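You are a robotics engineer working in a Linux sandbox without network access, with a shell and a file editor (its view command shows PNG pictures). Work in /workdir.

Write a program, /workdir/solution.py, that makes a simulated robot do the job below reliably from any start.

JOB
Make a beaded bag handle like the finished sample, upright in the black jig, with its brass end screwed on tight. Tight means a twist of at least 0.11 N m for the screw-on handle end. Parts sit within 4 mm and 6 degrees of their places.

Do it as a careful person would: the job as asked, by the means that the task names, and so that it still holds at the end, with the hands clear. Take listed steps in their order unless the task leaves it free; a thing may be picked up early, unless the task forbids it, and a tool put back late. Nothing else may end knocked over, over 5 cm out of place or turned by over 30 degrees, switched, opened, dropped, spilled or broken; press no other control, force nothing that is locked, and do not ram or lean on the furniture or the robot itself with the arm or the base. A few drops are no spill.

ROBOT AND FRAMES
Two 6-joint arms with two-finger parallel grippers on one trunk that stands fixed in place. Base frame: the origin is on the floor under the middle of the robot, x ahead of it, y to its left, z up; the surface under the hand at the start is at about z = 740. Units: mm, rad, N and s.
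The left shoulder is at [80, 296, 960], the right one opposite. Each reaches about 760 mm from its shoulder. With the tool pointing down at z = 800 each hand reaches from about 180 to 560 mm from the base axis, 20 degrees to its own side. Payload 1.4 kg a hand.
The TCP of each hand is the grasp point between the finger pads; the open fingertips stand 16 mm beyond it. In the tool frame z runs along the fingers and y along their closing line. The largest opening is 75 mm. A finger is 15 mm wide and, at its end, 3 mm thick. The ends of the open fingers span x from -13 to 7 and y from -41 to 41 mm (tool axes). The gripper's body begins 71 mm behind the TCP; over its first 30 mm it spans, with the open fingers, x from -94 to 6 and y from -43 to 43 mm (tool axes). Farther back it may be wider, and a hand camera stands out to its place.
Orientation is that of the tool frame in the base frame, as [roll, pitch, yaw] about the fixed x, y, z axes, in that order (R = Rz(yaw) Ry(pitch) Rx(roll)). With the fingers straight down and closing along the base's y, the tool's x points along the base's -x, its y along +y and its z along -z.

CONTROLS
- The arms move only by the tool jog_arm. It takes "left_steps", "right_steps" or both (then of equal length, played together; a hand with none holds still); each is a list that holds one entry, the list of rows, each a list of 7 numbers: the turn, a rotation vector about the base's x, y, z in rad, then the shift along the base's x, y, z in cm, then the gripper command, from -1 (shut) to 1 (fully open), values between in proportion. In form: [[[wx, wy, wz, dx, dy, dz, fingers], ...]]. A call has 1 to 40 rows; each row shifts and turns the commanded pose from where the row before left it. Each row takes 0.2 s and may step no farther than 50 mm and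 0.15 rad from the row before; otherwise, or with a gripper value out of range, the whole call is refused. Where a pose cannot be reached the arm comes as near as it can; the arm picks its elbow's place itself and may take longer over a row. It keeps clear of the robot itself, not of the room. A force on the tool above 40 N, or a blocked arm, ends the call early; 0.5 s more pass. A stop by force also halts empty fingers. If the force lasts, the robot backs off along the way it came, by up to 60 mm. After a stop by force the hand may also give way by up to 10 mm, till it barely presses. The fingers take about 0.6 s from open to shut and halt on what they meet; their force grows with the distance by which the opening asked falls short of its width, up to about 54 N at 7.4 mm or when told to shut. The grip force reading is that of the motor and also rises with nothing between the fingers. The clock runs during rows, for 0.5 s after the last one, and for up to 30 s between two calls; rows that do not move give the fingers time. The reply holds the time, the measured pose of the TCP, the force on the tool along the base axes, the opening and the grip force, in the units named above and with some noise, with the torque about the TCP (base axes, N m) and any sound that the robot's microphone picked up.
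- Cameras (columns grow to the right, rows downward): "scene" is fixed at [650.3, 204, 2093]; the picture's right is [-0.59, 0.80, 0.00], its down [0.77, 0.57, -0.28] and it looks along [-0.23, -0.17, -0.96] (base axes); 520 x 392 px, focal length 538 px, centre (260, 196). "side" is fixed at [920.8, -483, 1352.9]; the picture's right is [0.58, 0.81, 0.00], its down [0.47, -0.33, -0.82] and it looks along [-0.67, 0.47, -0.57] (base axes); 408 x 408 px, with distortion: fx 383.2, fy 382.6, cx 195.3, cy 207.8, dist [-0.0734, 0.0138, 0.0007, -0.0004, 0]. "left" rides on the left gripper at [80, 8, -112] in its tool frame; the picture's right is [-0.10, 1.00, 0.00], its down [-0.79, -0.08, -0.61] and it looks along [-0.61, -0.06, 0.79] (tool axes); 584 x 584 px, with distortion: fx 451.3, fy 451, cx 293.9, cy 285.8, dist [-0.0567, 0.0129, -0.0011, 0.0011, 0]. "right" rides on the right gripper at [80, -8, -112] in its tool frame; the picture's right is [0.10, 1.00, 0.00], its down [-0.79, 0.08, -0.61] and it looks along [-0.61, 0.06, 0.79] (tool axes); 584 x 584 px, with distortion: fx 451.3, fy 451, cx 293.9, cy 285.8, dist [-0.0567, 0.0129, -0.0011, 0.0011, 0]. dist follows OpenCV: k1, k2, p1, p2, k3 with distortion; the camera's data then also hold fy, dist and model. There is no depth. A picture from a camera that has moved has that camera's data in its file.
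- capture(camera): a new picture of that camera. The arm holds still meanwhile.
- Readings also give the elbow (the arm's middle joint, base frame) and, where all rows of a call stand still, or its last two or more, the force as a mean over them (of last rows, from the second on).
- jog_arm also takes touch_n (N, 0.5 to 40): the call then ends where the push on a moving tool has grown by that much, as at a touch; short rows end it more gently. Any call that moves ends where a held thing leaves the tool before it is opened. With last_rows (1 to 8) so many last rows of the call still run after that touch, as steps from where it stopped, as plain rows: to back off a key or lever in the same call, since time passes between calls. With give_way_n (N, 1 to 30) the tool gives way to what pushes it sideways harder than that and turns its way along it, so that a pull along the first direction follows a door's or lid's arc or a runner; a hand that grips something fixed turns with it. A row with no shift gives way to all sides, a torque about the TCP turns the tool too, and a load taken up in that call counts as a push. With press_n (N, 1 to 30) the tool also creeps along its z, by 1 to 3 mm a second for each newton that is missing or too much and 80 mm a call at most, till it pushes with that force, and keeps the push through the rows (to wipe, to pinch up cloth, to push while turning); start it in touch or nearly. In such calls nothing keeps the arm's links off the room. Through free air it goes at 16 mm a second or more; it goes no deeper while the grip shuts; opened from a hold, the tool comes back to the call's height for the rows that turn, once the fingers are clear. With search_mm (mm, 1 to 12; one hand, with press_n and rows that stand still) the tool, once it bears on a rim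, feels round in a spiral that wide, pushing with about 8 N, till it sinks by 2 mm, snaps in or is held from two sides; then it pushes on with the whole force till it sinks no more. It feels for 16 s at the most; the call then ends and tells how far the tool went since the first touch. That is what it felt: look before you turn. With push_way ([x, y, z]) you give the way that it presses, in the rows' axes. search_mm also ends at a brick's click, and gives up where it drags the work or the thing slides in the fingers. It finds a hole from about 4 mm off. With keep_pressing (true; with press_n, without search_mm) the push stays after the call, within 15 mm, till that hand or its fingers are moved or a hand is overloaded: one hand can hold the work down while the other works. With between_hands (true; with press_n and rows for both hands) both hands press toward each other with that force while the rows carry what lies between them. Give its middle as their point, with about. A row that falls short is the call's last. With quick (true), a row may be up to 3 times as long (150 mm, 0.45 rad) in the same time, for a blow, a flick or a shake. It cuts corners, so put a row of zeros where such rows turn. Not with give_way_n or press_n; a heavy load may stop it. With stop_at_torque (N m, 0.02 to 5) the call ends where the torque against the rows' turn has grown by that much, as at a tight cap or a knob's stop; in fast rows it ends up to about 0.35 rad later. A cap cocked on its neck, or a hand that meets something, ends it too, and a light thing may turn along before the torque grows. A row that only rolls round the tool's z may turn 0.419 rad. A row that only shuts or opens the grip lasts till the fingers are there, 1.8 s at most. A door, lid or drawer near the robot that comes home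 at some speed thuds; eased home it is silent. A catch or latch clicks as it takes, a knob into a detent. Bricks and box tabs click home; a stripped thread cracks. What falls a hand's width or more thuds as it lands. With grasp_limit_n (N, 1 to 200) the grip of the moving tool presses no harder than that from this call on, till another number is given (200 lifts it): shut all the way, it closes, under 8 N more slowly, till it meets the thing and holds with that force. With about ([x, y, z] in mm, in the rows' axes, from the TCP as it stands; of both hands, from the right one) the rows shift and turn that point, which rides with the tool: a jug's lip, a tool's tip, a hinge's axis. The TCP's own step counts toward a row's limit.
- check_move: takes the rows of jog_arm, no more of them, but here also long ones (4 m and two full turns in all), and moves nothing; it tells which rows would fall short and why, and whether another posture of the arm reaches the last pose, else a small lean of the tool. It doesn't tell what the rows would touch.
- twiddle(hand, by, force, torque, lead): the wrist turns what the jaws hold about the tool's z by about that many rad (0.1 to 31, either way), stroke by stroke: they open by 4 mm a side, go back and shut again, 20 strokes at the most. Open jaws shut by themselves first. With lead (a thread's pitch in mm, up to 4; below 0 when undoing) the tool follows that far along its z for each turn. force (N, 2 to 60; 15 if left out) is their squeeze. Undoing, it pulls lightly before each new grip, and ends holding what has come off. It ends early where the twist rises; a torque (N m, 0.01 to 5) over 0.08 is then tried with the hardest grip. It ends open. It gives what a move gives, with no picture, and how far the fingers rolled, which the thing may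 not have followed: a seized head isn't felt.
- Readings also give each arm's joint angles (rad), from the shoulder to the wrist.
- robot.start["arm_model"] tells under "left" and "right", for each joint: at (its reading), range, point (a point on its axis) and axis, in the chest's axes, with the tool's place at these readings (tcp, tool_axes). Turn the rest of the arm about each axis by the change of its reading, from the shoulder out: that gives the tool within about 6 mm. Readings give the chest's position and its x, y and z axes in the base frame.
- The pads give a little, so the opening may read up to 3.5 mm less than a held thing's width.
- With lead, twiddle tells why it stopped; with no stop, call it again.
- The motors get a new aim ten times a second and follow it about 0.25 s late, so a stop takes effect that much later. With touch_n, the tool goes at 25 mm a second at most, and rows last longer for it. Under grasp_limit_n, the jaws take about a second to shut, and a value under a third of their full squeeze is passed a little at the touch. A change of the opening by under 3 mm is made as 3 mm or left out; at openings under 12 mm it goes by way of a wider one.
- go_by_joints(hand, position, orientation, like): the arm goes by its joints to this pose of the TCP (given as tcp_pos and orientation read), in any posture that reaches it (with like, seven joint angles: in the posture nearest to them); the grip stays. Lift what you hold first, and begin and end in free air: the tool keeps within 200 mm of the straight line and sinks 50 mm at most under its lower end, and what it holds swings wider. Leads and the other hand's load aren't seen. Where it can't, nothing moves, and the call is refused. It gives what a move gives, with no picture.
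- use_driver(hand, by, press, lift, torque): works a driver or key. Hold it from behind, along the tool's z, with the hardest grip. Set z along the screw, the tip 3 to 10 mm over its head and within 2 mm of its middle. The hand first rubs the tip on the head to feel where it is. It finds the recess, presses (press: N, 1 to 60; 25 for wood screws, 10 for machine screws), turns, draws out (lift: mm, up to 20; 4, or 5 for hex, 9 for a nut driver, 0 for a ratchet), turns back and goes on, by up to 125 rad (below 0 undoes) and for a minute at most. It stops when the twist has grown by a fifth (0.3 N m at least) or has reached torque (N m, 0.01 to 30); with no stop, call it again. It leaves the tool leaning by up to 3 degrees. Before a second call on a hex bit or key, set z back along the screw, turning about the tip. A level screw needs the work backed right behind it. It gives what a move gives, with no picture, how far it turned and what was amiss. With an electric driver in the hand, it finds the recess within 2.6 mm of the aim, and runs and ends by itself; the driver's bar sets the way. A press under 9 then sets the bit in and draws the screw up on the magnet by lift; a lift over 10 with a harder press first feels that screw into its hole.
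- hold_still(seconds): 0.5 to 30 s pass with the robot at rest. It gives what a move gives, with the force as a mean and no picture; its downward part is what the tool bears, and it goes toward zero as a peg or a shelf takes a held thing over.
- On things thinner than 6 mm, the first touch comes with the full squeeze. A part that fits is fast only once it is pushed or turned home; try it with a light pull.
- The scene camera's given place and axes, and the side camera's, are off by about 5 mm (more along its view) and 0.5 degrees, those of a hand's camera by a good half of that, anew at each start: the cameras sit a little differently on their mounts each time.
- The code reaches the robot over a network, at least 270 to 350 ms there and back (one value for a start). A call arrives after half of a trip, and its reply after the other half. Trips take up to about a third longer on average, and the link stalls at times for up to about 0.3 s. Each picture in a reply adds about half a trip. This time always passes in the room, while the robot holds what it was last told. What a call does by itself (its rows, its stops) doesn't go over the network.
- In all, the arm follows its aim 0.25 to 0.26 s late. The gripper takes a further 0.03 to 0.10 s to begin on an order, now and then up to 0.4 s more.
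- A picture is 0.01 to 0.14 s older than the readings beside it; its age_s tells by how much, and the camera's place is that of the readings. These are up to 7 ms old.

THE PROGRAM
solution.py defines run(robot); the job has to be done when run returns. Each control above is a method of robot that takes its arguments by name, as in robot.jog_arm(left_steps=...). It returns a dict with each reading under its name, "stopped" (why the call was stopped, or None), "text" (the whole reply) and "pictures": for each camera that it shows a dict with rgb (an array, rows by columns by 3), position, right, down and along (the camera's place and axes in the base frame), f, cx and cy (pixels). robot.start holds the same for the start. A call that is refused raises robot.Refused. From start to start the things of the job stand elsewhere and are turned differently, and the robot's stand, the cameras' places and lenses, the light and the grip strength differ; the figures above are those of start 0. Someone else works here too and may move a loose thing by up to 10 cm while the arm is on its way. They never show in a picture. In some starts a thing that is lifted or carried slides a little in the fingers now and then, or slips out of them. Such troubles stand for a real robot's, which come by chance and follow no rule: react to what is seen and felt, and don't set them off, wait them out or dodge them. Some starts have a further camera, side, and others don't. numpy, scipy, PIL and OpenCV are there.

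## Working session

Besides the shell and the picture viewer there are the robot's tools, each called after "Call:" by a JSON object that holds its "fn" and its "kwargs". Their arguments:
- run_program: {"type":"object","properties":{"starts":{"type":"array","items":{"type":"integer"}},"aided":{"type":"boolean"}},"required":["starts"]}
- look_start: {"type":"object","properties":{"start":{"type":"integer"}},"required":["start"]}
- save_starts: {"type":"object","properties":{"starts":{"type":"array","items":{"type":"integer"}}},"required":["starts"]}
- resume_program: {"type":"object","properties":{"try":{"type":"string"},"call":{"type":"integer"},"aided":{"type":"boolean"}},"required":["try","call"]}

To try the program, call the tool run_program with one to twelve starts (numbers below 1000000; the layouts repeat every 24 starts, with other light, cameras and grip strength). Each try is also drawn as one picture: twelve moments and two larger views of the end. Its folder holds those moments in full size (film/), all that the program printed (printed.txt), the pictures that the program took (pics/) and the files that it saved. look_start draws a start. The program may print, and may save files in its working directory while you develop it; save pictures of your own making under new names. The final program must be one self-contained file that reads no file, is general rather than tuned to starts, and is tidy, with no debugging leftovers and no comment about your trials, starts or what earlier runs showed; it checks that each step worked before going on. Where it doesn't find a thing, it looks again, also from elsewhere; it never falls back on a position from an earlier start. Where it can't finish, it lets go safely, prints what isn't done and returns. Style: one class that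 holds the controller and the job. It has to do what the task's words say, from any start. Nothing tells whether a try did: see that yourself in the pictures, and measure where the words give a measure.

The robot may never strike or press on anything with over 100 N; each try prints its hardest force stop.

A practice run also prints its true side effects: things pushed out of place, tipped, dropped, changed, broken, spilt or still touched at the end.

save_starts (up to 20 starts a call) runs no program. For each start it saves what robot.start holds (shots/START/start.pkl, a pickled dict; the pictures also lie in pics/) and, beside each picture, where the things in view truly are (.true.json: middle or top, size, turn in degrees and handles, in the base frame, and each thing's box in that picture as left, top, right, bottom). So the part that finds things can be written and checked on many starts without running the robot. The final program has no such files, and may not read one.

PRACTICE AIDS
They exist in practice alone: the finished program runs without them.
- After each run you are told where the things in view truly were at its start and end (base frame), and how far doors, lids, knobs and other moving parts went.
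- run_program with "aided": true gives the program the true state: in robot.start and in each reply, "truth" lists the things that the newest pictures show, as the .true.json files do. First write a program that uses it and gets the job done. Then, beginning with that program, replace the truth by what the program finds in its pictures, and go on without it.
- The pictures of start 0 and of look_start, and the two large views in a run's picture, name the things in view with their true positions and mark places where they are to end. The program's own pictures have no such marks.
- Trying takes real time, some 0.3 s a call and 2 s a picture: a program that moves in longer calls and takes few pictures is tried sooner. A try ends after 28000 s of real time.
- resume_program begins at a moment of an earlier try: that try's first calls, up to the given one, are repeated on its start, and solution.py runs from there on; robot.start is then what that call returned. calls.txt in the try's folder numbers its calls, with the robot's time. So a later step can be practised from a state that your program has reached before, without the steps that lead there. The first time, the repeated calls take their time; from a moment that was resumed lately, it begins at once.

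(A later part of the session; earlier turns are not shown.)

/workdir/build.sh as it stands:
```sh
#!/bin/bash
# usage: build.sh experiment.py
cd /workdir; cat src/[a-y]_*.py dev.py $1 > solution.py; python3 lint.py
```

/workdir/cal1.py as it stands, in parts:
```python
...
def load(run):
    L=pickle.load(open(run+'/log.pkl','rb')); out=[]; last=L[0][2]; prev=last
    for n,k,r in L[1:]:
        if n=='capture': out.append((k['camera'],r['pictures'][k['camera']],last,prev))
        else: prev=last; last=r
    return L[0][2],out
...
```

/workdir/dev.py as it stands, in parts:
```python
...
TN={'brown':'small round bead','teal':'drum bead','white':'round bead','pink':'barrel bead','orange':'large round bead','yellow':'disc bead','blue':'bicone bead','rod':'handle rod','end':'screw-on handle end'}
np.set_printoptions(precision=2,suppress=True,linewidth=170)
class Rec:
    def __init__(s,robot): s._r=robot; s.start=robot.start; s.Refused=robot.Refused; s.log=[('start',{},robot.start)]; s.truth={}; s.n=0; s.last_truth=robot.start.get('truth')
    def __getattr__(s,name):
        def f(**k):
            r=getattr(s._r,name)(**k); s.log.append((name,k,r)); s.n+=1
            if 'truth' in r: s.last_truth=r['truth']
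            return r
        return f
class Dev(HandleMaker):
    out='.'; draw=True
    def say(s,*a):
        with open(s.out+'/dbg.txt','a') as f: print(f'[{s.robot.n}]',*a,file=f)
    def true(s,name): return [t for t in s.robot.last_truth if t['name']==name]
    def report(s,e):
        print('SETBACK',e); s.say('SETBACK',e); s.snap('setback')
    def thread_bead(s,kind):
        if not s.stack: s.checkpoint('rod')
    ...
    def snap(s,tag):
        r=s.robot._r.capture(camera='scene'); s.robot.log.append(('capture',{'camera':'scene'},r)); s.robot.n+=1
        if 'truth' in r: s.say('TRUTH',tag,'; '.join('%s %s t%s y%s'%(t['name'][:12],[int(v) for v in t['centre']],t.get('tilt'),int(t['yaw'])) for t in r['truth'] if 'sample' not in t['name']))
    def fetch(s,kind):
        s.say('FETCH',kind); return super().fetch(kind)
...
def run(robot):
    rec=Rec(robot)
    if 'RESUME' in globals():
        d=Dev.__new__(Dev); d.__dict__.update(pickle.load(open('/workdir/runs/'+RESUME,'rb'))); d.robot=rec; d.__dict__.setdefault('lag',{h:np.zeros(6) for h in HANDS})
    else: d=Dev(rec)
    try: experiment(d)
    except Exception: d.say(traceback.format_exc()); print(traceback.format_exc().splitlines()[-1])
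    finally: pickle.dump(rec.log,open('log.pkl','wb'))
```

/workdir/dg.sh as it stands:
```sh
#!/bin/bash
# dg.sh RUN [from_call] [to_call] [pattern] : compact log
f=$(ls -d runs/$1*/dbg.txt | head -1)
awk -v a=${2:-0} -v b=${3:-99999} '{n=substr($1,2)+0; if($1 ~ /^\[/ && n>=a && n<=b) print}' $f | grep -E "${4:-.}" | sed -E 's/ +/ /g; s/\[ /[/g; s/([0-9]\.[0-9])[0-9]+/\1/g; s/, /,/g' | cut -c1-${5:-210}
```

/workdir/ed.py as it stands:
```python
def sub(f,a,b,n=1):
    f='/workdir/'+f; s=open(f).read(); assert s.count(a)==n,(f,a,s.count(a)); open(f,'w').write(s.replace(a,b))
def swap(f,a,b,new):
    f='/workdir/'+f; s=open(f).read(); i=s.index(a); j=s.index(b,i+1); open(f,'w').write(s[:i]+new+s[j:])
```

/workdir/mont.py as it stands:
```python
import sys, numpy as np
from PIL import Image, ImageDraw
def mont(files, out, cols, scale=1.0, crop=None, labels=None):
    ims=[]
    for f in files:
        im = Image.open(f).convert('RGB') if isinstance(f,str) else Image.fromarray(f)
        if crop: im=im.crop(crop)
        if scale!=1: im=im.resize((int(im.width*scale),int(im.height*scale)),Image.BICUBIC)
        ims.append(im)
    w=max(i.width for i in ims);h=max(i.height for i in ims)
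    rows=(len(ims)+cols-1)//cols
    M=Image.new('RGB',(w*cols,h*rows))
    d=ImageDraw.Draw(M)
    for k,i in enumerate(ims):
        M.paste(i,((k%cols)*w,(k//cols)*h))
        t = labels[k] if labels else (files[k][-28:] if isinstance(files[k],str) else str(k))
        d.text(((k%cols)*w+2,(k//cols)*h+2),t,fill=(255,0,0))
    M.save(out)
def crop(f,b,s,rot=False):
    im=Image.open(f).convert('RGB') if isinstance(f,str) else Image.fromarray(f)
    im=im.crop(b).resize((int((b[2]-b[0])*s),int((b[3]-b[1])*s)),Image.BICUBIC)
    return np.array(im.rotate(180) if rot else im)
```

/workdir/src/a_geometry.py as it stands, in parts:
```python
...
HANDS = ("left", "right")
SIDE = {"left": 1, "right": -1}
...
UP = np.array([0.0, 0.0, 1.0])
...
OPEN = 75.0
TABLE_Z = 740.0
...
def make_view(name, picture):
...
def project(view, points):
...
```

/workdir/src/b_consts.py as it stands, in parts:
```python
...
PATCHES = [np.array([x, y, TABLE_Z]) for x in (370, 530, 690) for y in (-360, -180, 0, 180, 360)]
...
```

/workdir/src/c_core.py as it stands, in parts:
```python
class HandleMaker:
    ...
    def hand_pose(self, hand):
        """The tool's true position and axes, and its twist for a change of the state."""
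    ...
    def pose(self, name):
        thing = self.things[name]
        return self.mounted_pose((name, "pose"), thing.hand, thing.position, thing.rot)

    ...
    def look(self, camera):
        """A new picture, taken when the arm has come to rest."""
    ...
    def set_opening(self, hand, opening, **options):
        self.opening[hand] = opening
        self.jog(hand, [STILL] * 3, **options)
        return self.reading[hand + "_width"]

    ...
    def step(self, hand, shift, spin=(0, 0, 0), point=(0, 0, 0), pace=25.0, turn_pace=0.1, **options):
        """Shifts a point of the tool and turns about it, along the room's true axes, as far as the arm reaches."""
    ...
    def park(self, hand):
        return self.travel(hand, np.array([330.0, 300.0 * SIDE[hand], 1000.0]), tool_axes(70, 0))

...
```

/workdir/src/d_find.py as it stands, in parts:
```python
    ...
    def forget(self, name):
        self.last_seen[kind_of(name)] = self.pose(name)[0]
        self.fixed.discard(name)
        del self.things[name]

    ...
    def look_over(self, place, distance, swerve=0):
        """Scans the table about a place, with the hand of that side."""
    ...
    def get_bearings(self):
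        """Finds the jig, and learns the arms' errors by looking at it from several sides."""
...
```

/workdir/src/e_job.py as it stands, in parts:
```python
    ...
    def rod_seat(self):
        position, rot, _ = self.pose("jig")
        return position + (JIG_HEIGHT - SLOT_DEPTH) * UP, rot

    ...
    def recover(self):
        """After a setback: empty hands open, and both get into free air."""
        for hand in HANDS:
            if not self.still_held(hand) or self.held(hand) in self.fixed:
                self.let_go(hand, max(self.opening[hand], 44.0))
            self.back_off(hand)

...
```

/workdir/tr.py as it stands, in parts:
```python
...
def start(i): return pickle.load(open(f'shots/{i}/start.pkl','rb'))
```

```bash
cd /workdir && ./dg.sh 032_start1015 386 425 'GAUGE|jog|SETB|on the rod' 190
```

```text
[387] jog left n=2 [3.5 -0.6 -8.6 ] -> [437.5 187.6 767.8] pitch 47.1 head -19.9 F [-0.9,-0.9,1.3] T [0.0,0.0,0.0] w 39.0 0.0 {'touch_n': 15} 
[388] jog left n=3 [0. 0. 0.] -> [438.0 187.5 767.0] pitch 47.2 head -20.0 F [-0.6,-0.4,0.0] T [0.0,0.0,0.0] w 18.3 30.7 {'grasp_limit_n': 30} 
[389] jog left n=7 [0.5 -0.1 16.6] -> [438.5 187.6 781.5] pitch 47.1 head -19.9 F [-0.4,0.3,0.1] T [0.0,-0.0,-0.0] w 18.3 30.8 
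[390] jog left n=6 [0.0 -0.0 49.7] -> [438.7 187.5 830.2] pitch 46.9 head -19.9 F [0.3,0.0,0.0] T [0.0,-0.0,-0.0] w 18.3 30.5 
[391] jog left n=27 [117.3 -186.4 186.4] -> [553.2 -0.7 1024.5 ] pitch 48.8 head -31.0 F [4.2,-2.8,2.6] T [0.0,0.0,-0.0] w 18.3 30.1 
[393] GAUGE brown bead 2 est [-1.5 1.0 49.6] tilt 4 in tool [0.8 0.0 -1.1]
[394] jog left n=2 [0.0 -1.3 -14.3] -> [552.2 -1.3 998.3] pitch 45.0 head -31.3 F [1.5,-0.5,-0.8] T [0.0,0.0,-0.0] w 18.3 30.6 
[396] GAUGE brown bead 2 est [-0.3 -0.1 26.4] tilt 1 in tool [0.7 0.0 -0.9]
[397] jog left n=2 [1.5 1.9 -10.4] -> [554.5 -0.8 992.8] pitch 44.4 head -31.2 F [2.1,-1.0,0.5] T [0.0,0.0,0.0] w 18.3 30.8 
[399] GAUGE brown bead 2 est [0.3 0.3 18.5] tilt 0 in tool [0.9 0.0 -1.3 ]
[400] jog left n=10 [-0.0 0. -21.8] -> [558.5 -3.7 982.2] pitch 42.2 head -31.3 F [1.3,-0.7,1.8] T [0.0,0.0,-0.0] w 18.3 30.4 {'touch_n': 14} 
[402] GAUGE brown bead 2 est [5.4 -2.1 8.8] tilt 2 in tool [0.9 0.0 -1.2]
[402] SETBACK the brown bead 2 went past its place
[404] jog left n=6 [0.4 -0.2 22.8] -> [555. -1.0 996.9] pitch 44.9 head -31.1 F [-2.6,0.4,-0.3] T [0.0,-0.0,0.0] w 18.3 30.5 
[405] jog right n=3 [0. 0. 0.] -> [428.5 -167.3 1014.6] pitch 51.5 head 54.2 F [-0.5,0.3,-0.5] T [0.0,-0.0,-0.0] w 75.0 0.0 
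[406] jog left n=2 [-2.7 -0.4 24.3] -> [555.4 -0.1 1025.5] pitch 48.1 head -31.4 F [2.9,-1.6,2.1] T [0.0,0.0,-0.0] w 18.3 30.5 
[408] GAUGE brown bead 2 est [0.4 1.8 49.2] tilt 4 in tool [0.9 0.0 -1.2]
[409] jog left n=2 [-1.8 -2.0 -13.9 ] -> [550.8 -1.1 999.9] pitch 44.1 head -31.4 F [-0.8,0.6,-1.9] T [0.0,-0.0,-0.0] w 18.3 30.8 
[411] GAUGE brown bead 2 est [-2.4 0.0 26.7] tilt 1 in tool [0.8 0.0 -1.1]
[412] jog left n=2 [3.9 1.9 -19.0] -> [553.2 -1.9 993.1] pitch 43.7 head -31.4 F [-0.8,-0.5,0.2] T [0.0,0.0,0.0] w 18.3 30.2 
[414] GAUGE brown bead 2 est [-0.2 -0.6 20.4] tilt 1 in tool [0.9 0.0 -1.3]
[415] jog left n=2 [-0.3 0.9 3.8] -> [553.4 -1.0 992.0] pitch 43.7 head -31.4 F [-1.1,-0.3,-0.6] T [0.0,-0.0,-0.0] w 18.3 30.7 
[417] GAUGE brown bead 2 est [-0.1 -0.0 18.6] tilt 1 in tool [0.9 0.0 -1.3]
[418] jog left n=10 [-0.0 0.0 -22.1] -> [553.7 -1.0 970.7] pitch 43.7 head -31.2 F [0.1,-0.6,0.9] T [0.0,0.0,0.0] w 18.3 31.0 {'touch_n': 14} 
[420] GAUGE brown bead 2 est [0.4 0.2 -2.1] tilt 1 in tool [0.9 0.0 -1.3]
[421] jog left n=6 [-1.2 -1.5 -24.2 ] -> [555.7 -1.6 954.4] pitch 43.2 head -31.1 F [-0.1,0.3,0.8] T [0.0,0.0,0.0] w 18.3 30.4 
[422] jog left n=3 [0. 0. 0.] -> [555.3 -1.7 953.4] pitch 43.4 head -31.2 F [-0.5,0.2,1.1] T [0.0,-0.0,0.0] w 41.2 0.1 
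[423] jog left n=7 [-50.6 32.6 21.8] -> [503.1 29.7 965.8] pitch 43.6 head -31.2 F [2.6,-1.5,0.6] T [0.0,-0.0,0.0] w 41.2 0.0 
[424] track right brown bead on the rod 0.6 (0.5 n=75) px [-0.5 1.3] pos [558.4 -4.0 946.4] d [0.3 -0.0 1.0] z [-0.4 0.7 ] yaw -0.5
[425] jog left n=3 [0. 0. 0.] -> [501.8 30.2 965.1] pitch 43.9 head -31.3 F [0.6,-0.2,-0.3] T [-0.0,-0.0,0.0] w 75.0 0.2 
```

```bash
cd /workdir && ls shots/0 shots/0/pics | head -20; python3 - <<'EOF'
import re,glob,json,numpy as np
def truth(l):
    T={}
    for f in glob.glob(f'shots/{l}/**/*.true.json',recursive=True):
        d=json.load(open(f)); d=d if isinstance(d,list) else d.get('things',d)
        for t in d: T[(t['name'],tuple(t['centre']))]=t
    return list(T.values())
for f in sorted(glob.glob('runs/03[02]_start*/dbg.txt')):
    st=int(re.search(r'start(\d+)',f)[1]); T=truth(st%24); out=[]; L=open(f).read().splitlines()
    for i,l in enumerate(L):
        m=re.match(r'\[(\d+)\] GRIP (.*?) (left|right)',l)
        if m:
            for l2 in L[i:i+12]:
                m2=re.search(r'track \w+ '+m[2]+r' .*pos \[(.*?)\].* z \[(.*?)\]',l2)
                if m2:
                    p=np.array(m2[1].split(),float)[:2]
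                    if m[2]=='rod': p=p+107*np.array(m2[2].split(),float)*np.pi/180
                    key={'rod':'handle rod','end':'screw-on'}.get(m[2],'bead')
                    c=[np.linalg.norm(p-t['centre'][:2]) for t in T if key in t['name'] and 'board' not in t['name']]
                    out.append('%d'%min(c) if c else '?'); break
    print(st,' '.join(out))
EOF
```

```text
shots/0:
pics
start.pkl

shots/0/pics:
000_left.json
000_left.png
000_left.true.json
000_right.json
000_right.png
000_right.true.json
000_scene.json
000_scene.png
000_scene.true.json
000_side.json
000_side.png
000_side.true.json
100 6 9 9 8 9 8 9 8 9
101 3 5 5 5 4 5 4 3 4 4 6
102 6 9 8 8 8 8 8 8 8
103 8 12 12 11 12 12 12 9 11 10 10 10 10 10
104 8 9 10 11 11 11 12 11 12 12 11
29 4 6 5 6 5 6 5 4 4 5 7
47 10 14 14 12 13 13 12 13 12 13 11
73 3 3 4 3 4 3 3 3 3 3 4
1012 6 8 9 8 7 8 9 8 7 9 6
1013 3 5 4 4 4 4 3 3 3 3 8
1014 5 7 7 7 6 7 7 6 5 7 6
1015 7 13 11 11 9 11 11 10 11 10 9
1016 8 10 10 11 11 12 12 11 12 13 10
1017 9 7 8 7 8 7 6 8 6 7 11
1018 6 5 5 6 5 6 5 5 5 5 9
1019 9 8 8 8 7 7 7 7 7 8 9
1020 3 2 3 3 3 3 4 4 4 4 3
1021 13 10 10 11 11 10 10 10 10 9 13
1022 4 2 3 1 2 1 1 1 1 2 2
1023 1 2 1 0 1 1 1 1 1 1 2
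```

```bash
cd /workdir && cat off.py; cat p8.py; cat x15.py; python3 - <<'EOF'
import pickle
L=pickle.load(open('runs/030_start101/log.pkl','rb'))
for n,k,r in L[100:140]:
    if n=='capture':
        print(r['truth'][0]); print(r['truth'][1]); break
EOF
```

```text
import pickle,types,time,glob
src=''.join(open(f).read() for f in sorted(glob.glob('/workdir/src/[a-y]_*.py')))
exec(src)
np.set_printoptions(precision=2,suppress=True,linewidth=170)
def fresh(i=0):
    st=pickle.load(open(f'/workdir/shots/{i}/start.pkl','rb'))
    return HandleMaker(types.SimpleNamespace(start=st))
exec(open('/workdir/dev.py').read())
import shutil
def replay(run,out='/workdir/runs/off'):
    L=pickle.load(open(sorted(glob.glob(f'/workdir/runs/{run}/log.pkl') or glob.glob(f'/workdir/runs/{run}*/log.pkl'))[0],'rb'))
    shutil.rmtree(out,ignore_errors=True); os.makedirs(out)
    s=Dev(types.SimpleNamespace(start=L[0][2],n=0,last_truth=None)); s.out=out
    for h in HANDS: s.track_fingers(make_view(h,L[0][2]['pictures'][h]),h)
    def gen():
        for i,(n,k,r) in enumerate(L):
            s.robot.n=i
            if 'truth' in r: s.robot.last_truth=r['truth']
            if n=='capture':
                v=make_view(k['camera'],r['pictures'][k['camera']]); s.aim(v); yield i,v
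            elif i: s.take_reading(r); yield i,None
    return s,gen()
exec(open('off.py').read())
import sys
run,idx=sys.argv[1].split(':'); idx=[int(x) for x in idx.split(',')]
s,gen=replay(run); s.put('jig',JIG,[550,0,740.],np.eye(3),[10,10,0.1,0.05,0.05,1.5]); s.fixed.add('jig')
for i,v in gen:
    if v is None: continue
    s.draw=i>=24
    if i<24: s.track(v,'jig')
    if i in idx:
        for n in s.loose(): del s.things[n]
        s.discover(v)
    if i>max(idx): break
def experiment(s):
    s.draw=False
    s.get_bearings()
    for hand,tg in (('right',[780,-150,860.]),('left',[780,150,860.])):
        tg=np.array(tg)
        if s.watch(hand,tg,[(450,55,s.radial(hand,tg),30)]): s.look(hand); s.say('SAMPLE out',hand)
    s.park('left')
    tg=np.array([810,-130,880.])
    for sw in (0,25,-25):
        if s.watch('right',tg,[(d,40,s.radial('right',tg)+sw,30) for d in (340,380,420)]): s.look('right'); s.say('SAMPLE near',sw)
    for p in PATCHES: s.look_over(p,400)
    for k in ('rod','end','brown','white','orange','pink'):
        try: s.find(k)
        except Setback as e: s.say(e)
    for h in HANDS: s.park(h)
{'name': 'handle rod', 'centre': [550.0, 0.0, 859.0], 'size': [24.0, 18.0, 214.0], 'yaw': 91.0, 'tilt': 0, 'foot_top_z': [752.0, 966.0]}
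{'name': 'small round bead', 'centre': [550.0, 0.0, 995.0], 'size': [21.0, 21.0, 18.0], 'yaw': -85.0, 'tilt': 2, 'foot_top_z': [986.0, 1005.0]}
```

```bash
cd /workdir && python3 - <<'EOF'
from ed import *
swap('dev.py','class Rec:','class Dev(','''class Stream:
    def __init__(s): s.f=open('log.stream','wb')
    def append(s,x): pickle.dump(x,s.f); s.f.flush()
def load_log(run):
    import glob
    d=sorted(glob.glob(f'/workdir/runs/{run}') or glob.glob(f'/workdir/runs/{run}*'))[0]
    if os.path.exists(d+'/log.pkl'): return pickle.load(open(d+'/log.pkl','rb'))
    L=[]; f=open(d+'/log.stream','rb')
    while True:
        try: L.append(pickle.load(f))
        except EOFError: return L
class Rec:
    def __init__(s,robot): s._r=robot; s.start=robot.start; s.Refused=robot.Refused; s.log=Stream(); s.log.append(('start',{},robot.start)); s.truth={}; s.n=0; s.last_truth=robot.start.get('truth')
    def __getattr__(s,name):
        def f(**k):
            r=getattr(s._r,name)(**k); s.log.append((name,k,r)); s.n+=1
            if 'truth' in r: s.last_truth=r['truth']
            return r
        return f
''')
sub('dev.py',"    finally: pickle.dump(rec.log,open('log.pkl','wb'))\n","")
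swap('off.py',"    L=pickle.load(open(sorted","    shutil.rmtree","    L=load_log(run)\n")
EOF
cat > x16.py <<'EOF'
def experiment(s):
    s.draw=False
    rnd=np.random.default_rng(int(abs(s.robot.start['left_tcp_pos'][0]*10+s.robot.start['right_tcp_pos'][1]*1000)))
    s.get_bearings()
    for side in SIDE.values(): s.look_over(np.array([500, 230 * side, TABLE_Z]), 400)
    for kind in ('rod','end','brown','teal','white','pink','orange'):
        try:
            hand,name=s.fetch(kind)
            p,R,_=s.hand_pose(hand); mode=rnd.integers(3)
            if mode==0: s.step(hand,np.r_[rnd.normal(size=2)*12,-25]+(kind=='rod')*np.array([30,0,10]))
            elif mode==1: s.step(hand,(np.array([550,0,1000])-p)*0.2)
            else: s.step(hand,(np.array([550,0,1000])-p)*0.5)
            p=s.pose(name)[0]; s.set_opening(hand,s.grips[hand].width+8); s.forget(name); s.say('DROP',name,p)
            s.set_opening(hand,OPEN); s.park(hand); s.snap('dropped')
        except Setback as e: s.say('SETBACK',e); s.recover()
    for h in HANDS: s.park(h)
    s.snap('all')
    T=[t for t in s.robot.last_truth if t['name'] in TN.values() and t['centre'][2]>730 and np.hypot(*t['centre'][:2])<850]
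    first=s.robot.start['truth']
    T=[t for t in T if min([np.linalg.norm(np.subtract(t['centre'],u['centre'])) for u in first if u['name']==t['name']] or [99])>3]
    s.scan=lambda hand: (s.look(hand),set())[1]
    for p in PATCHES: s.say('PATCH',p); s.look_over(p,400)
    for t in T:
        for sw in (25,-25,60,-60):
            s.say('CLOSE',t['name'],t['centre'],t['tilt'],sw)
            try: s.look_over(np.array(t['centre']),290,sw)
            except Setback as e: s.say('SETBACK',e)
EOF
./build.sh x16.py
```

```text
lint done
```

Call:
{"fn": "run_program", "kwargs": {"starts": [2,9,13,31,44,53], "aided": true}}

```text
start 2: the program ran to its end; ended at 111 s after 50 calls; force stops 0; side effects: none; picture: runs/033_start2/film.png
truly, at the start (base frame, mm): handle rod middle [504.0, -323.0, 766.0], turned 172.0 degrees; small round bead middle [539.0, 170.0, 759.0], turned -82.0 degrees; drum bead middle [464.0, 270.0, 757.0], turned -82.0 degrees; round bead middle [606.0, 124.0, 760.0], turned -82.0 degrees; barrel bead middle [487.0, 107.0, 760.0], turned -82.0 degrees; large round bead middle [590.0, 233.0, 763.0], turned -82.0 degrees; barrel bead middle [523.0, 279.0, 760.0], turned -82.0 degrees; round bead middle [472.0, 216.0, 760.0], turned -82.0 degrees; drum bead middle [547.0, 115.0, 757.0], turned -82.0 degrees; small round bead middle [583.0, 287.0, 759.0], turned -82.0 degrees; screw-on handle end middle [534.0, -148.0, 759.0], turned -90.0 degrees; rod rest middle [504.0, -316.0, 755.0], turned -98.0 degrees; disc bead middle [479.0, 161.0, 755.0], turned -82.0 degrees; bicone bead middle [531.0, 224.0, 760.0], turned -82.0 degrees; bead board middle [535.0, 197.0, 748.0], turned -82.0 degrees
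truly, at the end (base frame, mm): handle rod middle [550.0, -308.0, 746.0], turned 172.0 degrees; small round bead middle [539.0, 170.0, 759.0], turned -82.0 degrees; drum bead middle [464.0, 270.0, 757.0], turned -82.0 degrees; round bead middle [606.0, 124.0, 760.0], turned -82.0 degrees; barrel bead middle [487.0, 107.0, 760.0], turned -82.0 degrees; large round bead middle [590.0, 233.0, 763.0], turned -82.0 degrees; barrel bead middle [523.0, 279.0, 760.0], turned -82.0 degrees; round bead middle [472.0, 216.0, 760.0], turned -82.0 degrees; drum bead middle [547.0, 115.0, 757.0], turned -82.0 degrees; small round bead middle [583.0, 287.0, 759.0], turned -82.0 degrees; screw-on handle end middle [534.0, -148.0, 759.0], turned -90.0 degrees; rod rest middle [503.0, -316.0, 755.0], turned -98.0 degrees; disc bead middle [479.0, 161.0, 755.0], turned -82.0 degrees; bicone bead middle [531.0, 224.0, 760.0], turned -82.0 degrees; bead board middle [535.0, 197.0, 748.0], turned -82.0 degrees; sample handle middle [810.0, -130.0, 874.0], turned -90.0 degrees
KeyError: 'rod'

start 9: the program ran to its end; ended at 560 s after 256 calls; force stops 0; side effects: none; picture: runs/033_start9/film.png
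truly, at the start (base frame, mm): handle rod middle [380.0, -251.0, 766.0], turned -159.0 degrees; small round bead middle [515.0, 281.0, 759.0], turned -59.0 degrees; drum bead middle [407.0, 344.0, 757.0], turned -59.0 degrees; round bead middle [595.0, 264.0, 760.0], turned -59.0 degrees; barrel bead middle [492.0, 203.0, 760.0], turned -59.0 degrees; large round bead middle [538.0, 359.0, 763.0], turned -59.0 degrees; barrel bead middle [459.0, 375.0, 760.0], turned -59.0 degrees; round bead middle [436.0, 297.0, 760.0], turned -59.0 degrees; drum bead middle [543.0, 234.0, 757.0], turned -59.0 degrees; small round bead middle [510.0, 406.0, 759.0], turned -59.0 degrees; screw-on handle end middle [509.0, -168.0, 759.0], turned -82.0 degrees; rod rest middle [377.0, -244.0, 755.0], turned -69.0 degrees; bicone bead middle [487.0, 328.0, 760.0], turned -59.0 degrees; disc bead middle [464.0, 250.0, 755.0], turned -59.0 degrees; bead board middle [501.0, 304.0, 748.0], turned -59.0 degrees
truly, at the end (base frame, mm): handle rod middle [464.0, -114.0, 746.0], turned -159.0 degrees; small round bead middle [515.0, 281.0, 759.0], turned -59.0 degrees; drum bead middle [407.0, 344.0, 757.0], turned -59.0 degrees; round bead middle [578.0, 136.0, 750.0], turned -59.0 degrees; barrel bead middle [577.0, 80.0, 750.0], turned 177.0 degrees; large round bead middle [651.0, 364.0, 754.0], turned -13.0 degrees; barrel bead middle [459.0, 375.0, 760.0], turned -59.0 degrees; round bead middle [435.0, 297.0, 760.0], turned -59.0 degrees; drum bead middle [535.0, 245.0, 757.0], turned -60.0 degrees; small round bead middle [499.0, 409.0, 759.0], turned -55.0 degrees; screw-on handle end middle [518.0, -137.0, 759.0], turned -82.0 degrees; bicone bead middle [487.0, 328.0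, 760.0], turned -59.0 degrees; bead board middle [501.0, 304.0, 748.0], turned -59.0 degrees; rod rest middle [375.0, -244.0, 755.0], turned -68.0 degrees; disc bead middle [464.0, 250.0, 755.0], turned -59.0 degrees; sample handle middle [810.0, -130.0, 874.0], turned -90.0 degrees

start 13: the program ran to its end; ended at 110 s after 51 calls; force stops 0; side effects: none; picture: runs/033_start13/film.png
truly, at the start (base frame, mm): handle rod middle [479.0, -195.0, 766.0], turned -163.0 degrees; small round bead middle [484.0, 220.0, 759.0], turned -81.0 degrees; drum bead middle [407.0, 319.0, 757.0], turned -81.0 degrees; round bead middle [552.0, 176.0, 760.0], turned -81.0 degrees; barrel bead middle [434.0, 156.0, 760.0], turned -81.0 degrees; large round bead middle [534.0, 284.0, 763.0], turned -81.0 degrees; barrel bead middle [466.0, 328.0, 760.0], turned -81.0 degrees; round bead middle [416.0, 264.0, 760.0], turned -81.0 degrees; drum bead middle [493.0, 166.0, 757.0], turned -81.0 degrees; small round bead middle [525.0, 338.0, 759.0], turned -81.0 degrees; screw-on handle end middle [647.0, -94.0, 759.0], turned -65.0 degrees; rod rest middle [476.0, -188.0, 755.0], turned -73.0 degrees; bicone bead middle [475.0, 274.0, 760.0], turned -81.0 degrees; disc bead middle [425.0, 210.0, 755.0], turned -81.0 degrees; bead board middle [480.0, 247.0, 748.0], turned -81.0 degrees
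truly, at the end (base frame, mm): handle rod middle [510.0, -199.0, 746.0], turned -163.0 degrees; small round bead middle [484.0, 220.0, 759.0], turned -81.0 degrees; drum bead middle [407.0, 319.0, 757.0], turned -81.0 degrees; round bead middle [552.0, 176.0, 760.0], turned -81.0 degrees; barrel bead middle [434.0, 156.0, 760.0], turned -81.0 degrees; large round bead middle [534.0, 284.0, 763.0], turned -81.0 degrees; barrel bead middle [466.0, 328.0, 760.0], turned -81.0 degrees; round bead middle [416.0, 264.0, 760.0], turned -81.0 degrees; drum bead middle [493.0, 166.0, 757.0], turned -81.0 degrees; small round bead middle [525.0, 338.0, 759.0], turned -81.0 degrees; screw-on handle end middle [647.0, -94.0, 759.0], turned -65.0 degrees; rod rest middle [475.0, -188.0, 755.0], turned -72.0 degrees; disc bead middle [425.0, 210.0, 755.0], turned -81.0 degrees; bicone bead middle [475.0, 274.0, 760.0], turned -81.0 degrees; bead board middle [480.0, 247.0, 748.0], turned -81.0 degrees; sample handle middle [810.0, -130.0, 874.0], turned -90.0 degrees
KeyError: 'rod'

start 31: the program ran to its end; ended at 550 s after 266 calls; force stops 0; side effects: none; picture: runs/033_start31/film.png
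truly, at the start (base frame, mm): handle rod middle [519.0, -248.0, 766.0], turned 168.0 degrees; small round bead middle [434.0, 189.0, 759.0], turned -87.0 degrees; drum bead middle [368.0, 296.0, 757.0], turned -87.0 degrees; round bead middle [496.0, 137.0, 760.0], turned -87.0 degrees; barrel bead middle [377.0, 131.0, 760.0], turned -87.0 degrees; large round bead middle [491.0, 247.0, 763.0], turned -87.0 degrees; barrel bead middle [428.0, 299.0, 760.0], turned -87.0 degrees; round bead middle [371.0, 241.0, 760.0], turned -87.0 degrees; drum bead middle [436.0, 134.0, 757.0], turned -87.0 degrees; small round bead middle [488.0, 302.0, 759.0], turned -87.0 degrees; screw-on handle end middle [685.0, -175.0, 759.0], turned -77.0 degrees; disc bead middle [374.0, 186.0, 755.0], turned -87.0 degrees; bicone bead middle [431.0, 244.0, 760.0], turned -87.0 degrees; bead board middle [432.0, 217.0, 748.0], turned -87.0 degrees; rod rest middle [521.0, -241.0, 755.0], turned -102.0 degrees
truly, at the end (base frame, mm): handle rod middle [544.0, -259.0, 746.0], turned 168.0 degrees; small round bead middle [390.0, 227.0, 760.0], turned 111.0 degrees; drum bead middle [368.0, 296.0, 757.0], turned -87.0 degrees; round bead middle [520.0, 72.0, 751.0], turned -161.0 degrees; barrel bead middle [393.0, 117.0, 760.0], turned -90.0 degrees; large round bead middle [378.0, 144.0, 765.0], turned 12.0 degrees; barrel bead middle [428.0, 299.0, 760.0], turned -87.0 degrees; round bead middle [371.0, 241.0, 760.0], turned -87.0 degrees; drum bead middle [483.0, 68.0, 747.0], turned -76.0 degrees; small round bead middle [488.0, 302.0, 759.0], turned -87.0 degrees; screw-on handle end middle [626.0, -161.0, 747.0], turned -30.0 degrees; bead board middle [432.0, 217.0, 748.0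], turned -87.0 degrees; disc bead middle [373.0, 186.0, 755.0], turned -87.0 degrees; bicone bead middle [431.0, 244.0, 760.0], turned -87.0 degrees; rod rest middle [519.0, -241.0, 755.0], turned -102.0 degrees; sample handle middle [810.0, -130.0, 874.0], turned -90.0 degrees

start 44: the program ran to its end; ended at 110 s after 50 calls; force stops 0; side effects: none; picture: runs/033_start44/film.png
truly, at the start (base frame, mm): handle rod middle [355.0, -181.0, 766.0], turned -174.0 degrees; small round bead middle [536.0, 226.0, 759.0], turned -92.0 degrees; drum bead middle [481.0, 339.0, 757.0], turned -92.0 degrees; round bead middle [594.0, 169.0, 760.0], turned -92.0 degrees; barrel bead middle [474.0, 174.0, 760.0], turned -92.0 degrees; large round bead middle [599.0, 279.0, 763.0], turned -92.0 degrees; barrel bead middle [541.0, 336.0, 760.0], turned -92.0 degrees; round bead middle [479.0, 284.0, 760.0], turned -92.0 degrees; drum bead middle [534.0, 172.0, 757.0], turned -92.0 degrees; small round bead middle [601.0, 334.0, 759.0], turned -92.0 degrees; screw-on handle end middle [484.0, -184.0, 759.0], turned -108.0 degrees; rod rest middle [354.0, -174.0, 755.0], turned -84.0 degrees; disc bead middle [477.0, 229.0, 755.0], turned -92.0 degrees; bicone bead middle [539.0, 281.0, 760.0], turned -92.0 degrees; bead board middle [538.0, 254.0, 748.0], turned -92.0 degrees
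truly, at the end (base frame, mm): handle rod middle [439.0, -91.0, 746.0], turned -175.0 degrees; small round bead middle [536.0, 226.0, 759.0], turned -92.0 degrees; drum bead middle [481.0, 339.0, 757.0], turned -92.0 degrees; round bead middle [594.0, 169.0, 760.0], turned -92.0 degrees; barrel bead middle [474.0, 174.0, 760.0], turned -92.0 degrees; large round bead middle [599.0, 279.0, 763.0], turned -92.0 degrees; barrel bead middle [541.0, 336.0, 760.0], turned -92.0 degrees; round bead middle [479.0, 284.0, 760.0], turned -92.0 degrees; drum bead middle [534.0, 172.0, 757.0], turned -92.0 degrees; small round bead middle [601.0, 334.0, 759.0], turned -92.0 degrees; screw-on handle end middle [484.0, -184.0, 759.0], turned -108.0 degrees; rod rest middle [355.0, -174.0, 755.0], turned -84.0 degrees; disc bead middle [477.0, 229.0, 755.0], turned -92.0 degrees; bicone bead middle [539.0, 281.0, 760.0], turned -92.0 degrees; bead board middle [538.0, 254.0, 748.0], turned -92.0 degrees; sample handle middle [810.0, -130.0, 874.0], turned -90.0 degrees
KeyError: 'rod'

start 53: the program ran to its end; ended at 568 s after 263 calls; force stops 0; side effects: none; picture: runs/033_start53/film.png
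truly, at the start (base frame, mm): handle rod middle [472.0, -183.0, 766.0], turned -165.0 degrees; small round bead middle [470.0, 173.0, 759.0], turned -73.0 degrees; drum bead middle [381.0, 261.0, 757.0], turned -73.0 degrees; round bead middle [543.0, 137.0, 760.0], turned -73.0 degrees; barrel bead middle [428.0, 103.0, 760.0], turned -73.0 degrees; large round bead middle [512.0, 243.0, 763.0], turned -73.0 degrees; barrel bead middle [439.0, 278.0, 760.0], turned -73.0 degrees; round bead middle [397.0, 208.0, 760.0], turned -73.0 degrees; drum bead middle [486.0, 120.0, 757.0], turned -73.0 degrees; small round bead middle [496.0, 295.0, 759.0], turned -73.0 degrees; screw-on handle end middle [692.0, -172.0, 759.0], turned -85.0 degrees; disc bead middle [413.0, 156.0, 755.0], turned -73.0 degrees; bicone bead middle [454.0, 226.0, 760.0], turned -73.0 degrees; bead board middle [462.0, 199.0, 748.0], turned -73.0 degrees; rod rest middle [470.0, -176.0, 755.0], turned -75.0 degrees
truly, at the end (base frame, mm): handle rod middle [519.0, -162.0, 746.0], turned 21.0 degrees; small round bead middle [490.0, 277.0, 760.0], turned -28.0 degrees; drum bead middle [381.0, 261.0, 757.0], turned -73.0 degrees; round bead middle [545.0, 75.0, 750.0], turned -160.0 degrees; barrel bead middle [471.0, 54.0, 750.0], turned -93.0 degrees; large round bead middle [768.0, 319.0, 753.0], turned -36.0 degrees; barrel bead middle [438.0, 278.0, 760.0], turned -73.0 degrees; round bead middle [397.0, 208.0, 760.0], turned -73.0 degrees; drum bead middle [499.0, 97.0, 757.0], turned -72.0 degrees; small round bead middle [496.0, 296.0, 759.0], turned -74.0 degrees; screw-on handle end middle [647.0, -178.0, 747.0], turned -85.0 degrees; rod rest middle [469.0, -176.0, 755.0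], turned -74.0 degrees; sample handle middle [810.0, -130.0, 874.0], turned -90.0 degrees; disc bead middle [413.0, 156.0, 755.0], turned -73.0 degrees; bicone bead middle [454.0, 226.0, 760.0], turned -73.0 degrees; bead board middle [462.0, 199.0, 748.0], turned -73.0 degrees
```

```bash
cd /workdir && python3 - <<'EOF'
from ed import *
sub('x16.py',"for kind in ('rod','end','brown','teal','white','pink','orange'):\n        try:\n","s.rod_point=lambda h: s.rod_seat()[0]+h*UP\n    for kind in ('end','brown','teal','white','pink','orange','rod'):\n        try:\n")
sub('x16.py',"mode=rnd.integers(3)","mode=rnd.integers(3); s.step(hand,0*UP,rnd.normal(size=3)*0.15*(kind!='rod'))")
EOF
./build.sh x16.py; rm -rf runs/033_start2 runs/033_start13 runs/033_start44; for r in 9 31 53; do ./dg.sh 033_start$r 0 999 'CLOSE.* 25$|SETB' 80 | tr '\n' ';'; echo; done
```

```text
lint done
[199] CLOSE handle rod [464.0,-114.0,746.0] 92 25;[207] CLOSE round bead [578.0,136.0,750.0] 0 25;[216] CLOSE barrel bead [577.0,80.0,750.0] 97 25;[224] CLOSE large round bead [651.0,364.0,754.0] 97 25;[232] CLOSE drum bead [535.0,245.0,757.0] 0 25;[240] CLOSE small round bead [499.0,409.0,759.0] 0 25;[248] CLOSE screw-on handle end [518.0,-137.0,759.0] 0 25;
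[210] CLOSE handle rod [544.0,-259.0,746.0] 92 25;[218] CLOSE small round bead [390.0,227.0,760.0] 70 25;[226] CLOSE round bead [520.0,72.0,751.0] 98 25;[234] CLOSE barrel bead [393.0,117.0,760.0] 0 25;[242] CLOSE large round bead [378.0,144.0,765.0] 123 25;[250] CLOSE drum bead [483.0,68.0,747.0] 0 25;[258] CLOSE screw-on handle end [626.0,-161.0,747.0] 105 25;
[207] CLOSE handle rod [519.0,-162.0,746.0] 92 25;[215] CLOSE small round bead [490.0,277.0,760.0] 68 25;[223] CLOSE round bead [545.0,75.0,750.0] 180 25;[232] CLOSE barrel bead [471.0,54.0,750.0] 83 25;[240] CLOSE large round bead [768.0,319.0,753.0] 0 25;[246] CLOSE drum bead [499.0,97.0,757.0] 0 25;[254] CLOSE screw-on handle end [647.0,-178.0,747.0] 105 25;
```

Call:
{"fn": "run_program", "kwargs": {"starts": [2,13,47,64], "aided": true}}

```text
start 2: the program ran to its end; ended at 524 s after 247 calls; force stops 0; side effects: none; picture: runs/034_start2/film.png
truly, at the start (base frame, mm): handle rod middle [504.0, -323.0, 766.0], turned 172.0 degrees; small round bead middle [539.0, 170.0, 759.0], turned -82.0 degrees; drum bead middle [464.0, 270.0, 757.0], turned -82.0 degrees; round bead middle [606.0, 124.0, 760.0], turned -82.0 degrees; barrel bead middle [487.0, 107.0, 760.0], turned -82.0 degrees; large round bead middle [590.0, 233.0, 763.0], turned -82.0 degrees; barrel bead middle [523.0, 279.0, 760.0], turned -82.0 degrees; round bead middle [472.0, 216.0, 760.0], turned -82.0 degrees; drum bead middle [547.0, 115.0, 757.0], turned -82.0 degrees; small round bead middle [583.0, 287.0, 759.0], turned -82.0 degrees; screw-on handle end middle [534.0, -148.0, 759.0], turned -90.0 degrees; rod rest middle [504.0, -316.0, 755.0], turned -98.0 degrees; disc bead middle [479.0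, 161.0, 755.0], turned -82.0 degrees; bicone bead middle [531.0, 224.0, 760.0], turned -82.0 degrees; bead board middle [535.0, 197.0, 748.0], turned -82.0 degrees
truly, at the end (base frame, mm): handle rod middle [427.0, -254.0, 746.0], turned -155.0 degrees; small round bead middle [825.0, 463.0, 749.0], turned -72.0 degrees; drum bead middle [464.0, 270.0, 757.0], turned -82.0 degrees; round bead middle [606.0, 124.0, 760.0], turned -82.0 degrees; barrel bead middle [791.0, 78.0, 750.0], turned -34.0 degrees; large round bead middle [844.0, -55.0, 753.0], turned -131.0 degrees; barrel bead middle [523.0, 279.0, 760.0], turned -82.0 degrees; round bead middle [461.0, 174.0, 761.0], turned 52.0 degrees; drum bead middle [547.0, 71.0, 751.0], turned -16.0 degrees; small round bead middle [583.0, 287.0, 759.0], turned -82.0 degrees; screw-on handle end middle [494.0, -123.0, 747.0], turned -98.0 degrees; bicone bead middle [531.0, 224.0, 760.0], turned -82.0 degrees; disc bead middle [479.0, 160.0, 755.0], turned -84.0 degrees; bead board middle [535.0, 197.0, 748.0], turned -82.0 degrees; rod rest middle [504.0, -316.0, 755.0], turned -98.0 degrees; sample handle middle [810.0, -130.0, 874.0], turned -90.0 degrees

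start 13: the program ran to its end; ended at 550 s after 262 calls; force stops 0; side effects: none; picture: runs/034_start13/film.png
truly, at the start (base frame, mm): handle rod middle [479.0, -195.0, 766.0], turned -163.0 degrees; small round bead middle [484.0, 220.0, 759.0], turned -81.0 degrees; drum bead middle [407.0, 319.0, 757.0], turned -81.0 degrees; round bead middle [552.0, 176.0, 760.0], turned -81.0 degrees; barrel bead middle [434.0, 156.0, 760.0], turned -81.0 degrees; large round bead middle [534.0, 284.0, 763.0], turned -81.0 degrees; barrel bead middle [466.0, 328.0, 760.0], turned -81.0 degrees; round bead middle [416.0, 264.0, 760.0], turned -81.0 degrees; drum bead middle [493.0, 166.0, 757.0], turned -81.0 degrees; small round bead middle [525.0, 338.0, 759.0], turned -81.0 degrees; screw-on handle end middle [647.0, -94.0, 759.0], turned -65.0 degrees; rod rest middle [476.0, -188.0, 755.0], turned -73.0 degrees; bicone bead middle [475.0, 274.0, 760.0], turned -81.0 degrees; disc bead middle [425.0, 210.0, 755.0], turned -81.0 degrees; bead board middle [480.0, 247.0, 748.0], turned -81.0 degrees
truly, at the end (base frame, mm): handle rod middle [529.0, -83.0, 752.0], turned -159.0 degrees; small round bead middle [465.0, 149.0, 759.0], turned -25.0 degrees; drum bead middle [407.0, 319.0, 757.0], turned -81.0 degrees; round bead middle [571.0, 179.0, 760.0], turned -83.0 degrees; barrel bead middle [567.0, 125.0, 750.0], turned 8.0 degrees; large round bead middle [451.0, 174.0, 764.0], turned -37.0 degrees; barrel bead middle [466.0, 329.0, 760.0], turned -81.0 degrees; round bead middle [416.0, 265.0, 760.0], turned -81.0 degrees; drum bead middle [397.0, 52.0, 751.0], turned -116.0 degrees; small round bead middle [525.0, 338.0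, 759.0], turned -81.0 degrees; screw-on handle end middle [685.0, -71.0, 749.0], turned -74.0 degrees; rod rest middle [473.0, -189.0, 755.0], turned -72.0 degrees; sample handle middle [810.0, -130.0, 874.0], turned -90.0 degrees; disc bead middle [425.0, 210.0, 755.0], turned -81.0 degrees; bicone bead middle [475.0, 274.0, 760.0], turned -81.0 degrees; bead board middle [479.0, 247.0, 748.0], turned -81.0 degrees

start 47: the program ran to its end; ended at 545 s after 261 calls; force stops 0; side effects: none; picture: runs/034_start47/film.png
truly, at the start (base frame, mm): handle rod middle [597.0, -324.0, 766.0], turned 144.0 degrees; small round bead middle [484.0, 246.0, 759.0], turned -124.0 degrees; drum bead middle [495.0, 371.0, 757.0], turned -124.0 degrees; round bead middle [503.0, 167.0, 760.0], turned -124.0 degrees; barrel bead middle [403.0, 234.0, 760.0], turned -124.0 degrees; large round bead middle [564.0, 259.0, 763.0], turned -124.0 degrees; barrel bead middle [545.0, 338.0, 760.0], turned -124.0 degrees; round bead middle [464.0, 325.0, 760.0], turned -124.0 degrees; drum bead middle [453.0, 200.0, 757.0], turned -124.0 degrees; small round bead middle [595.0, 305.0, 759.0], turned -124.0 degrees; screw-on handle end middle [733.0, -99.0, 759.0], turned -70.0 degrees; disc bead middle [434.0, 279.0, 755.0], turned -124.0 degrees; bicone bead middle [514.0, 292.0, 760.0], turned -124.0 degrees; bead board middle [499.0, 269.0, 748.0], turned -124.0 degrees
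truly, at the end (base frame, mm): handle rod middle [589.0, -267.0, 746.0], turned 144.0 degrees; small round bead middle [517.0, 343.0, 760.0], turned -7.0 degrees; drum bead middle [490.0, 396.0, 757.0], turned 66.0 degrees; round bead middle [209.0, 145.0, 751.0], turned 160.0 degrees; barrel bead middle [207.0, 249.0, 750.0], turned 5.0 degrees; large round bead middle [601.0, 206.0, 754.0], turned 150.0 degrees; barrel bead middle [544.0, 338.0, 760.0], turned -124.0 degrees; round bead middle [463.0, 326.0, 760.0], turned -123.0 degrees; drum bead middle [453.0, 201.0, 757.0], turned -124.0 degrees; small round bead middle [594.0, 305.0, 759.0], turned -124.0 degrees; screw-on handle end middle [754.0, -74.0, 747.0], turned 4.0 degrees; sample handle middle [810.0, -130.0, 874.0], turned -90.0 degrees; disc bead middle [434.0, 280.0, 755.0], turned -124.0 degrees; rod rest middle [601.0, -318.0, 755.0], turned -126.0 degrees; bicone bead middle [514.0, 292.0, 760.0], turned -124.0 degrees; bead board middle [499.0, 269.0, 748.0], turned -124.0 degrees

start 64: the program ran to its end; ended at 552 s after 260 calls; force stops 0; side effects: none; picture: runs/034_start64/film.png
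truly, at the start (base frame, mm): handle rod middle [515.0, -236.0, 766.0], turned 176.0 degrees; small round bead middle [478.0, 173.0, 759.0], turned -76.0 degrees; drum bead middle [393.0, 265.0, 757.0], turned -76.0 degrees; round bead middle [550.0, 134.0, 760.0], turned -76.0 degrees; barrel bead middle [433.0, 105.0, 760.0], turned -76.0 degrees; large round bead middle [523.0, 240.0, 763.0], turned -76.0 degrees; barrel bead middle [451.0, 279.0, 760.0], turned -76.0 degrees; round bead middle [407.0, 212.0, 760.0], turned -76.0 degrees; drum bead middle [491.0, 119.0, 757.0], turned -76.0 degrees; small round bead middle [510.0, 294.0, 759.0], turned -76.0 degrees; screw-on handle end middle [684.0, -209.0, 759.0], turned -125.0 degrees; disc bead middle [420.0, 158.0, 755.0], turned -76.0 degrees; bicone bead middle [465.0, 226.0, 760.0], turned -76.0 degrees; bead board middle [471.0, 199.0, 748.0], turned -76.0 degrees; rod rest middle [515.0, -229.0, 755.0], turned -94.0 degrees
truly, at the end (base frame, mm): handle rod middle [372.0, -162.0, 746.0], turned 154.0 degrees; small round bead middle [471.0, 144.0, 760.0], turned -159.0 degrees; drum bead middle [393.0, 265.0, 757.0], turned -76.0 degrees; round bead middle [633.0, 249.0, 751.0], turned 150.0 degrees; barrel bead middle [482.0, 247.0, 760.0], turned 144.0 degrees; large round bead middle [600.0, 175.0, 754.0], turned 37.0 degrees; barrel bead middle [451.0, 279.0, 760.0], turned -76.0 degrees; round bead middle [406.0, 212.0, 760.0], turned -76.0 degrees; drum bead middle [533.0, 111.0, 757.0], turned -38.0 degrees; small round bead middle [510.0, 294.0, 759.0], turned -76.0 degrees; screw-on handle end middle [668.0, -72.0, 747.0], turned 43.0 degrees; rod rest middle [521.0, -229.0, 755.0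], turned -92.0 degrees; disc bead middle [420.0, 158.0, 755.0], turned -76.0 degrees; sample handle middle [810.0, -130.0, 874.0], turned -90.0 degrees; bicone bead middle [464.0, 226.0, 760.0], turned -77.0 degrees; bead board middle [471.0, 199.0, 748.0], turned -76.0 degrees
```

```bash
cd /workdir; cat > q1.py <<'EOF'
exec(open('off.py').read())
import re,sys
from mont import *
ims=[];labs=[]
for run in sorted(glob.glob('runs/03[34]_start*')):
    L=load_log(run[5:]); 
    for l in open(run+'/dbg.txt'):
        m=re.match(r'\[(\d+)\] CLOSE (.*?) \[(.*)\] (\d+) 25$',l)
        if m:
            i=int(m[1])+1
            while i<len(L) and L[i][0]!='capture': i+=1
            if i>=len(L) or i>int(m[1])+4: continue
            cam=L[i][1]['camera']; v=make_view(cam,L[i][2]['pictures'][cam]); c=np.array(eval(m[3]))
            u=project(v,c).astype(int); h=200 if 'rod' in m[2] else 55
            im=np.pad(v.rgb,((300,300),(300,300),(0,0)))[u[1]+300-h:u[1]+300+h,u[0]+300-h:u[0]+300+h]
            if im.size: ims.append(cv2.resize(im[::-1,::-1],(175,175),interpolation=cv2.INTER_CUBIC)); labs.append(f'{run[14:]}:{i} t{m[4]}')
mont(ims,'v/a.png',8,labels=labs); print(len(ims))
EOF
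python3 q1.py
```

```text
47
```

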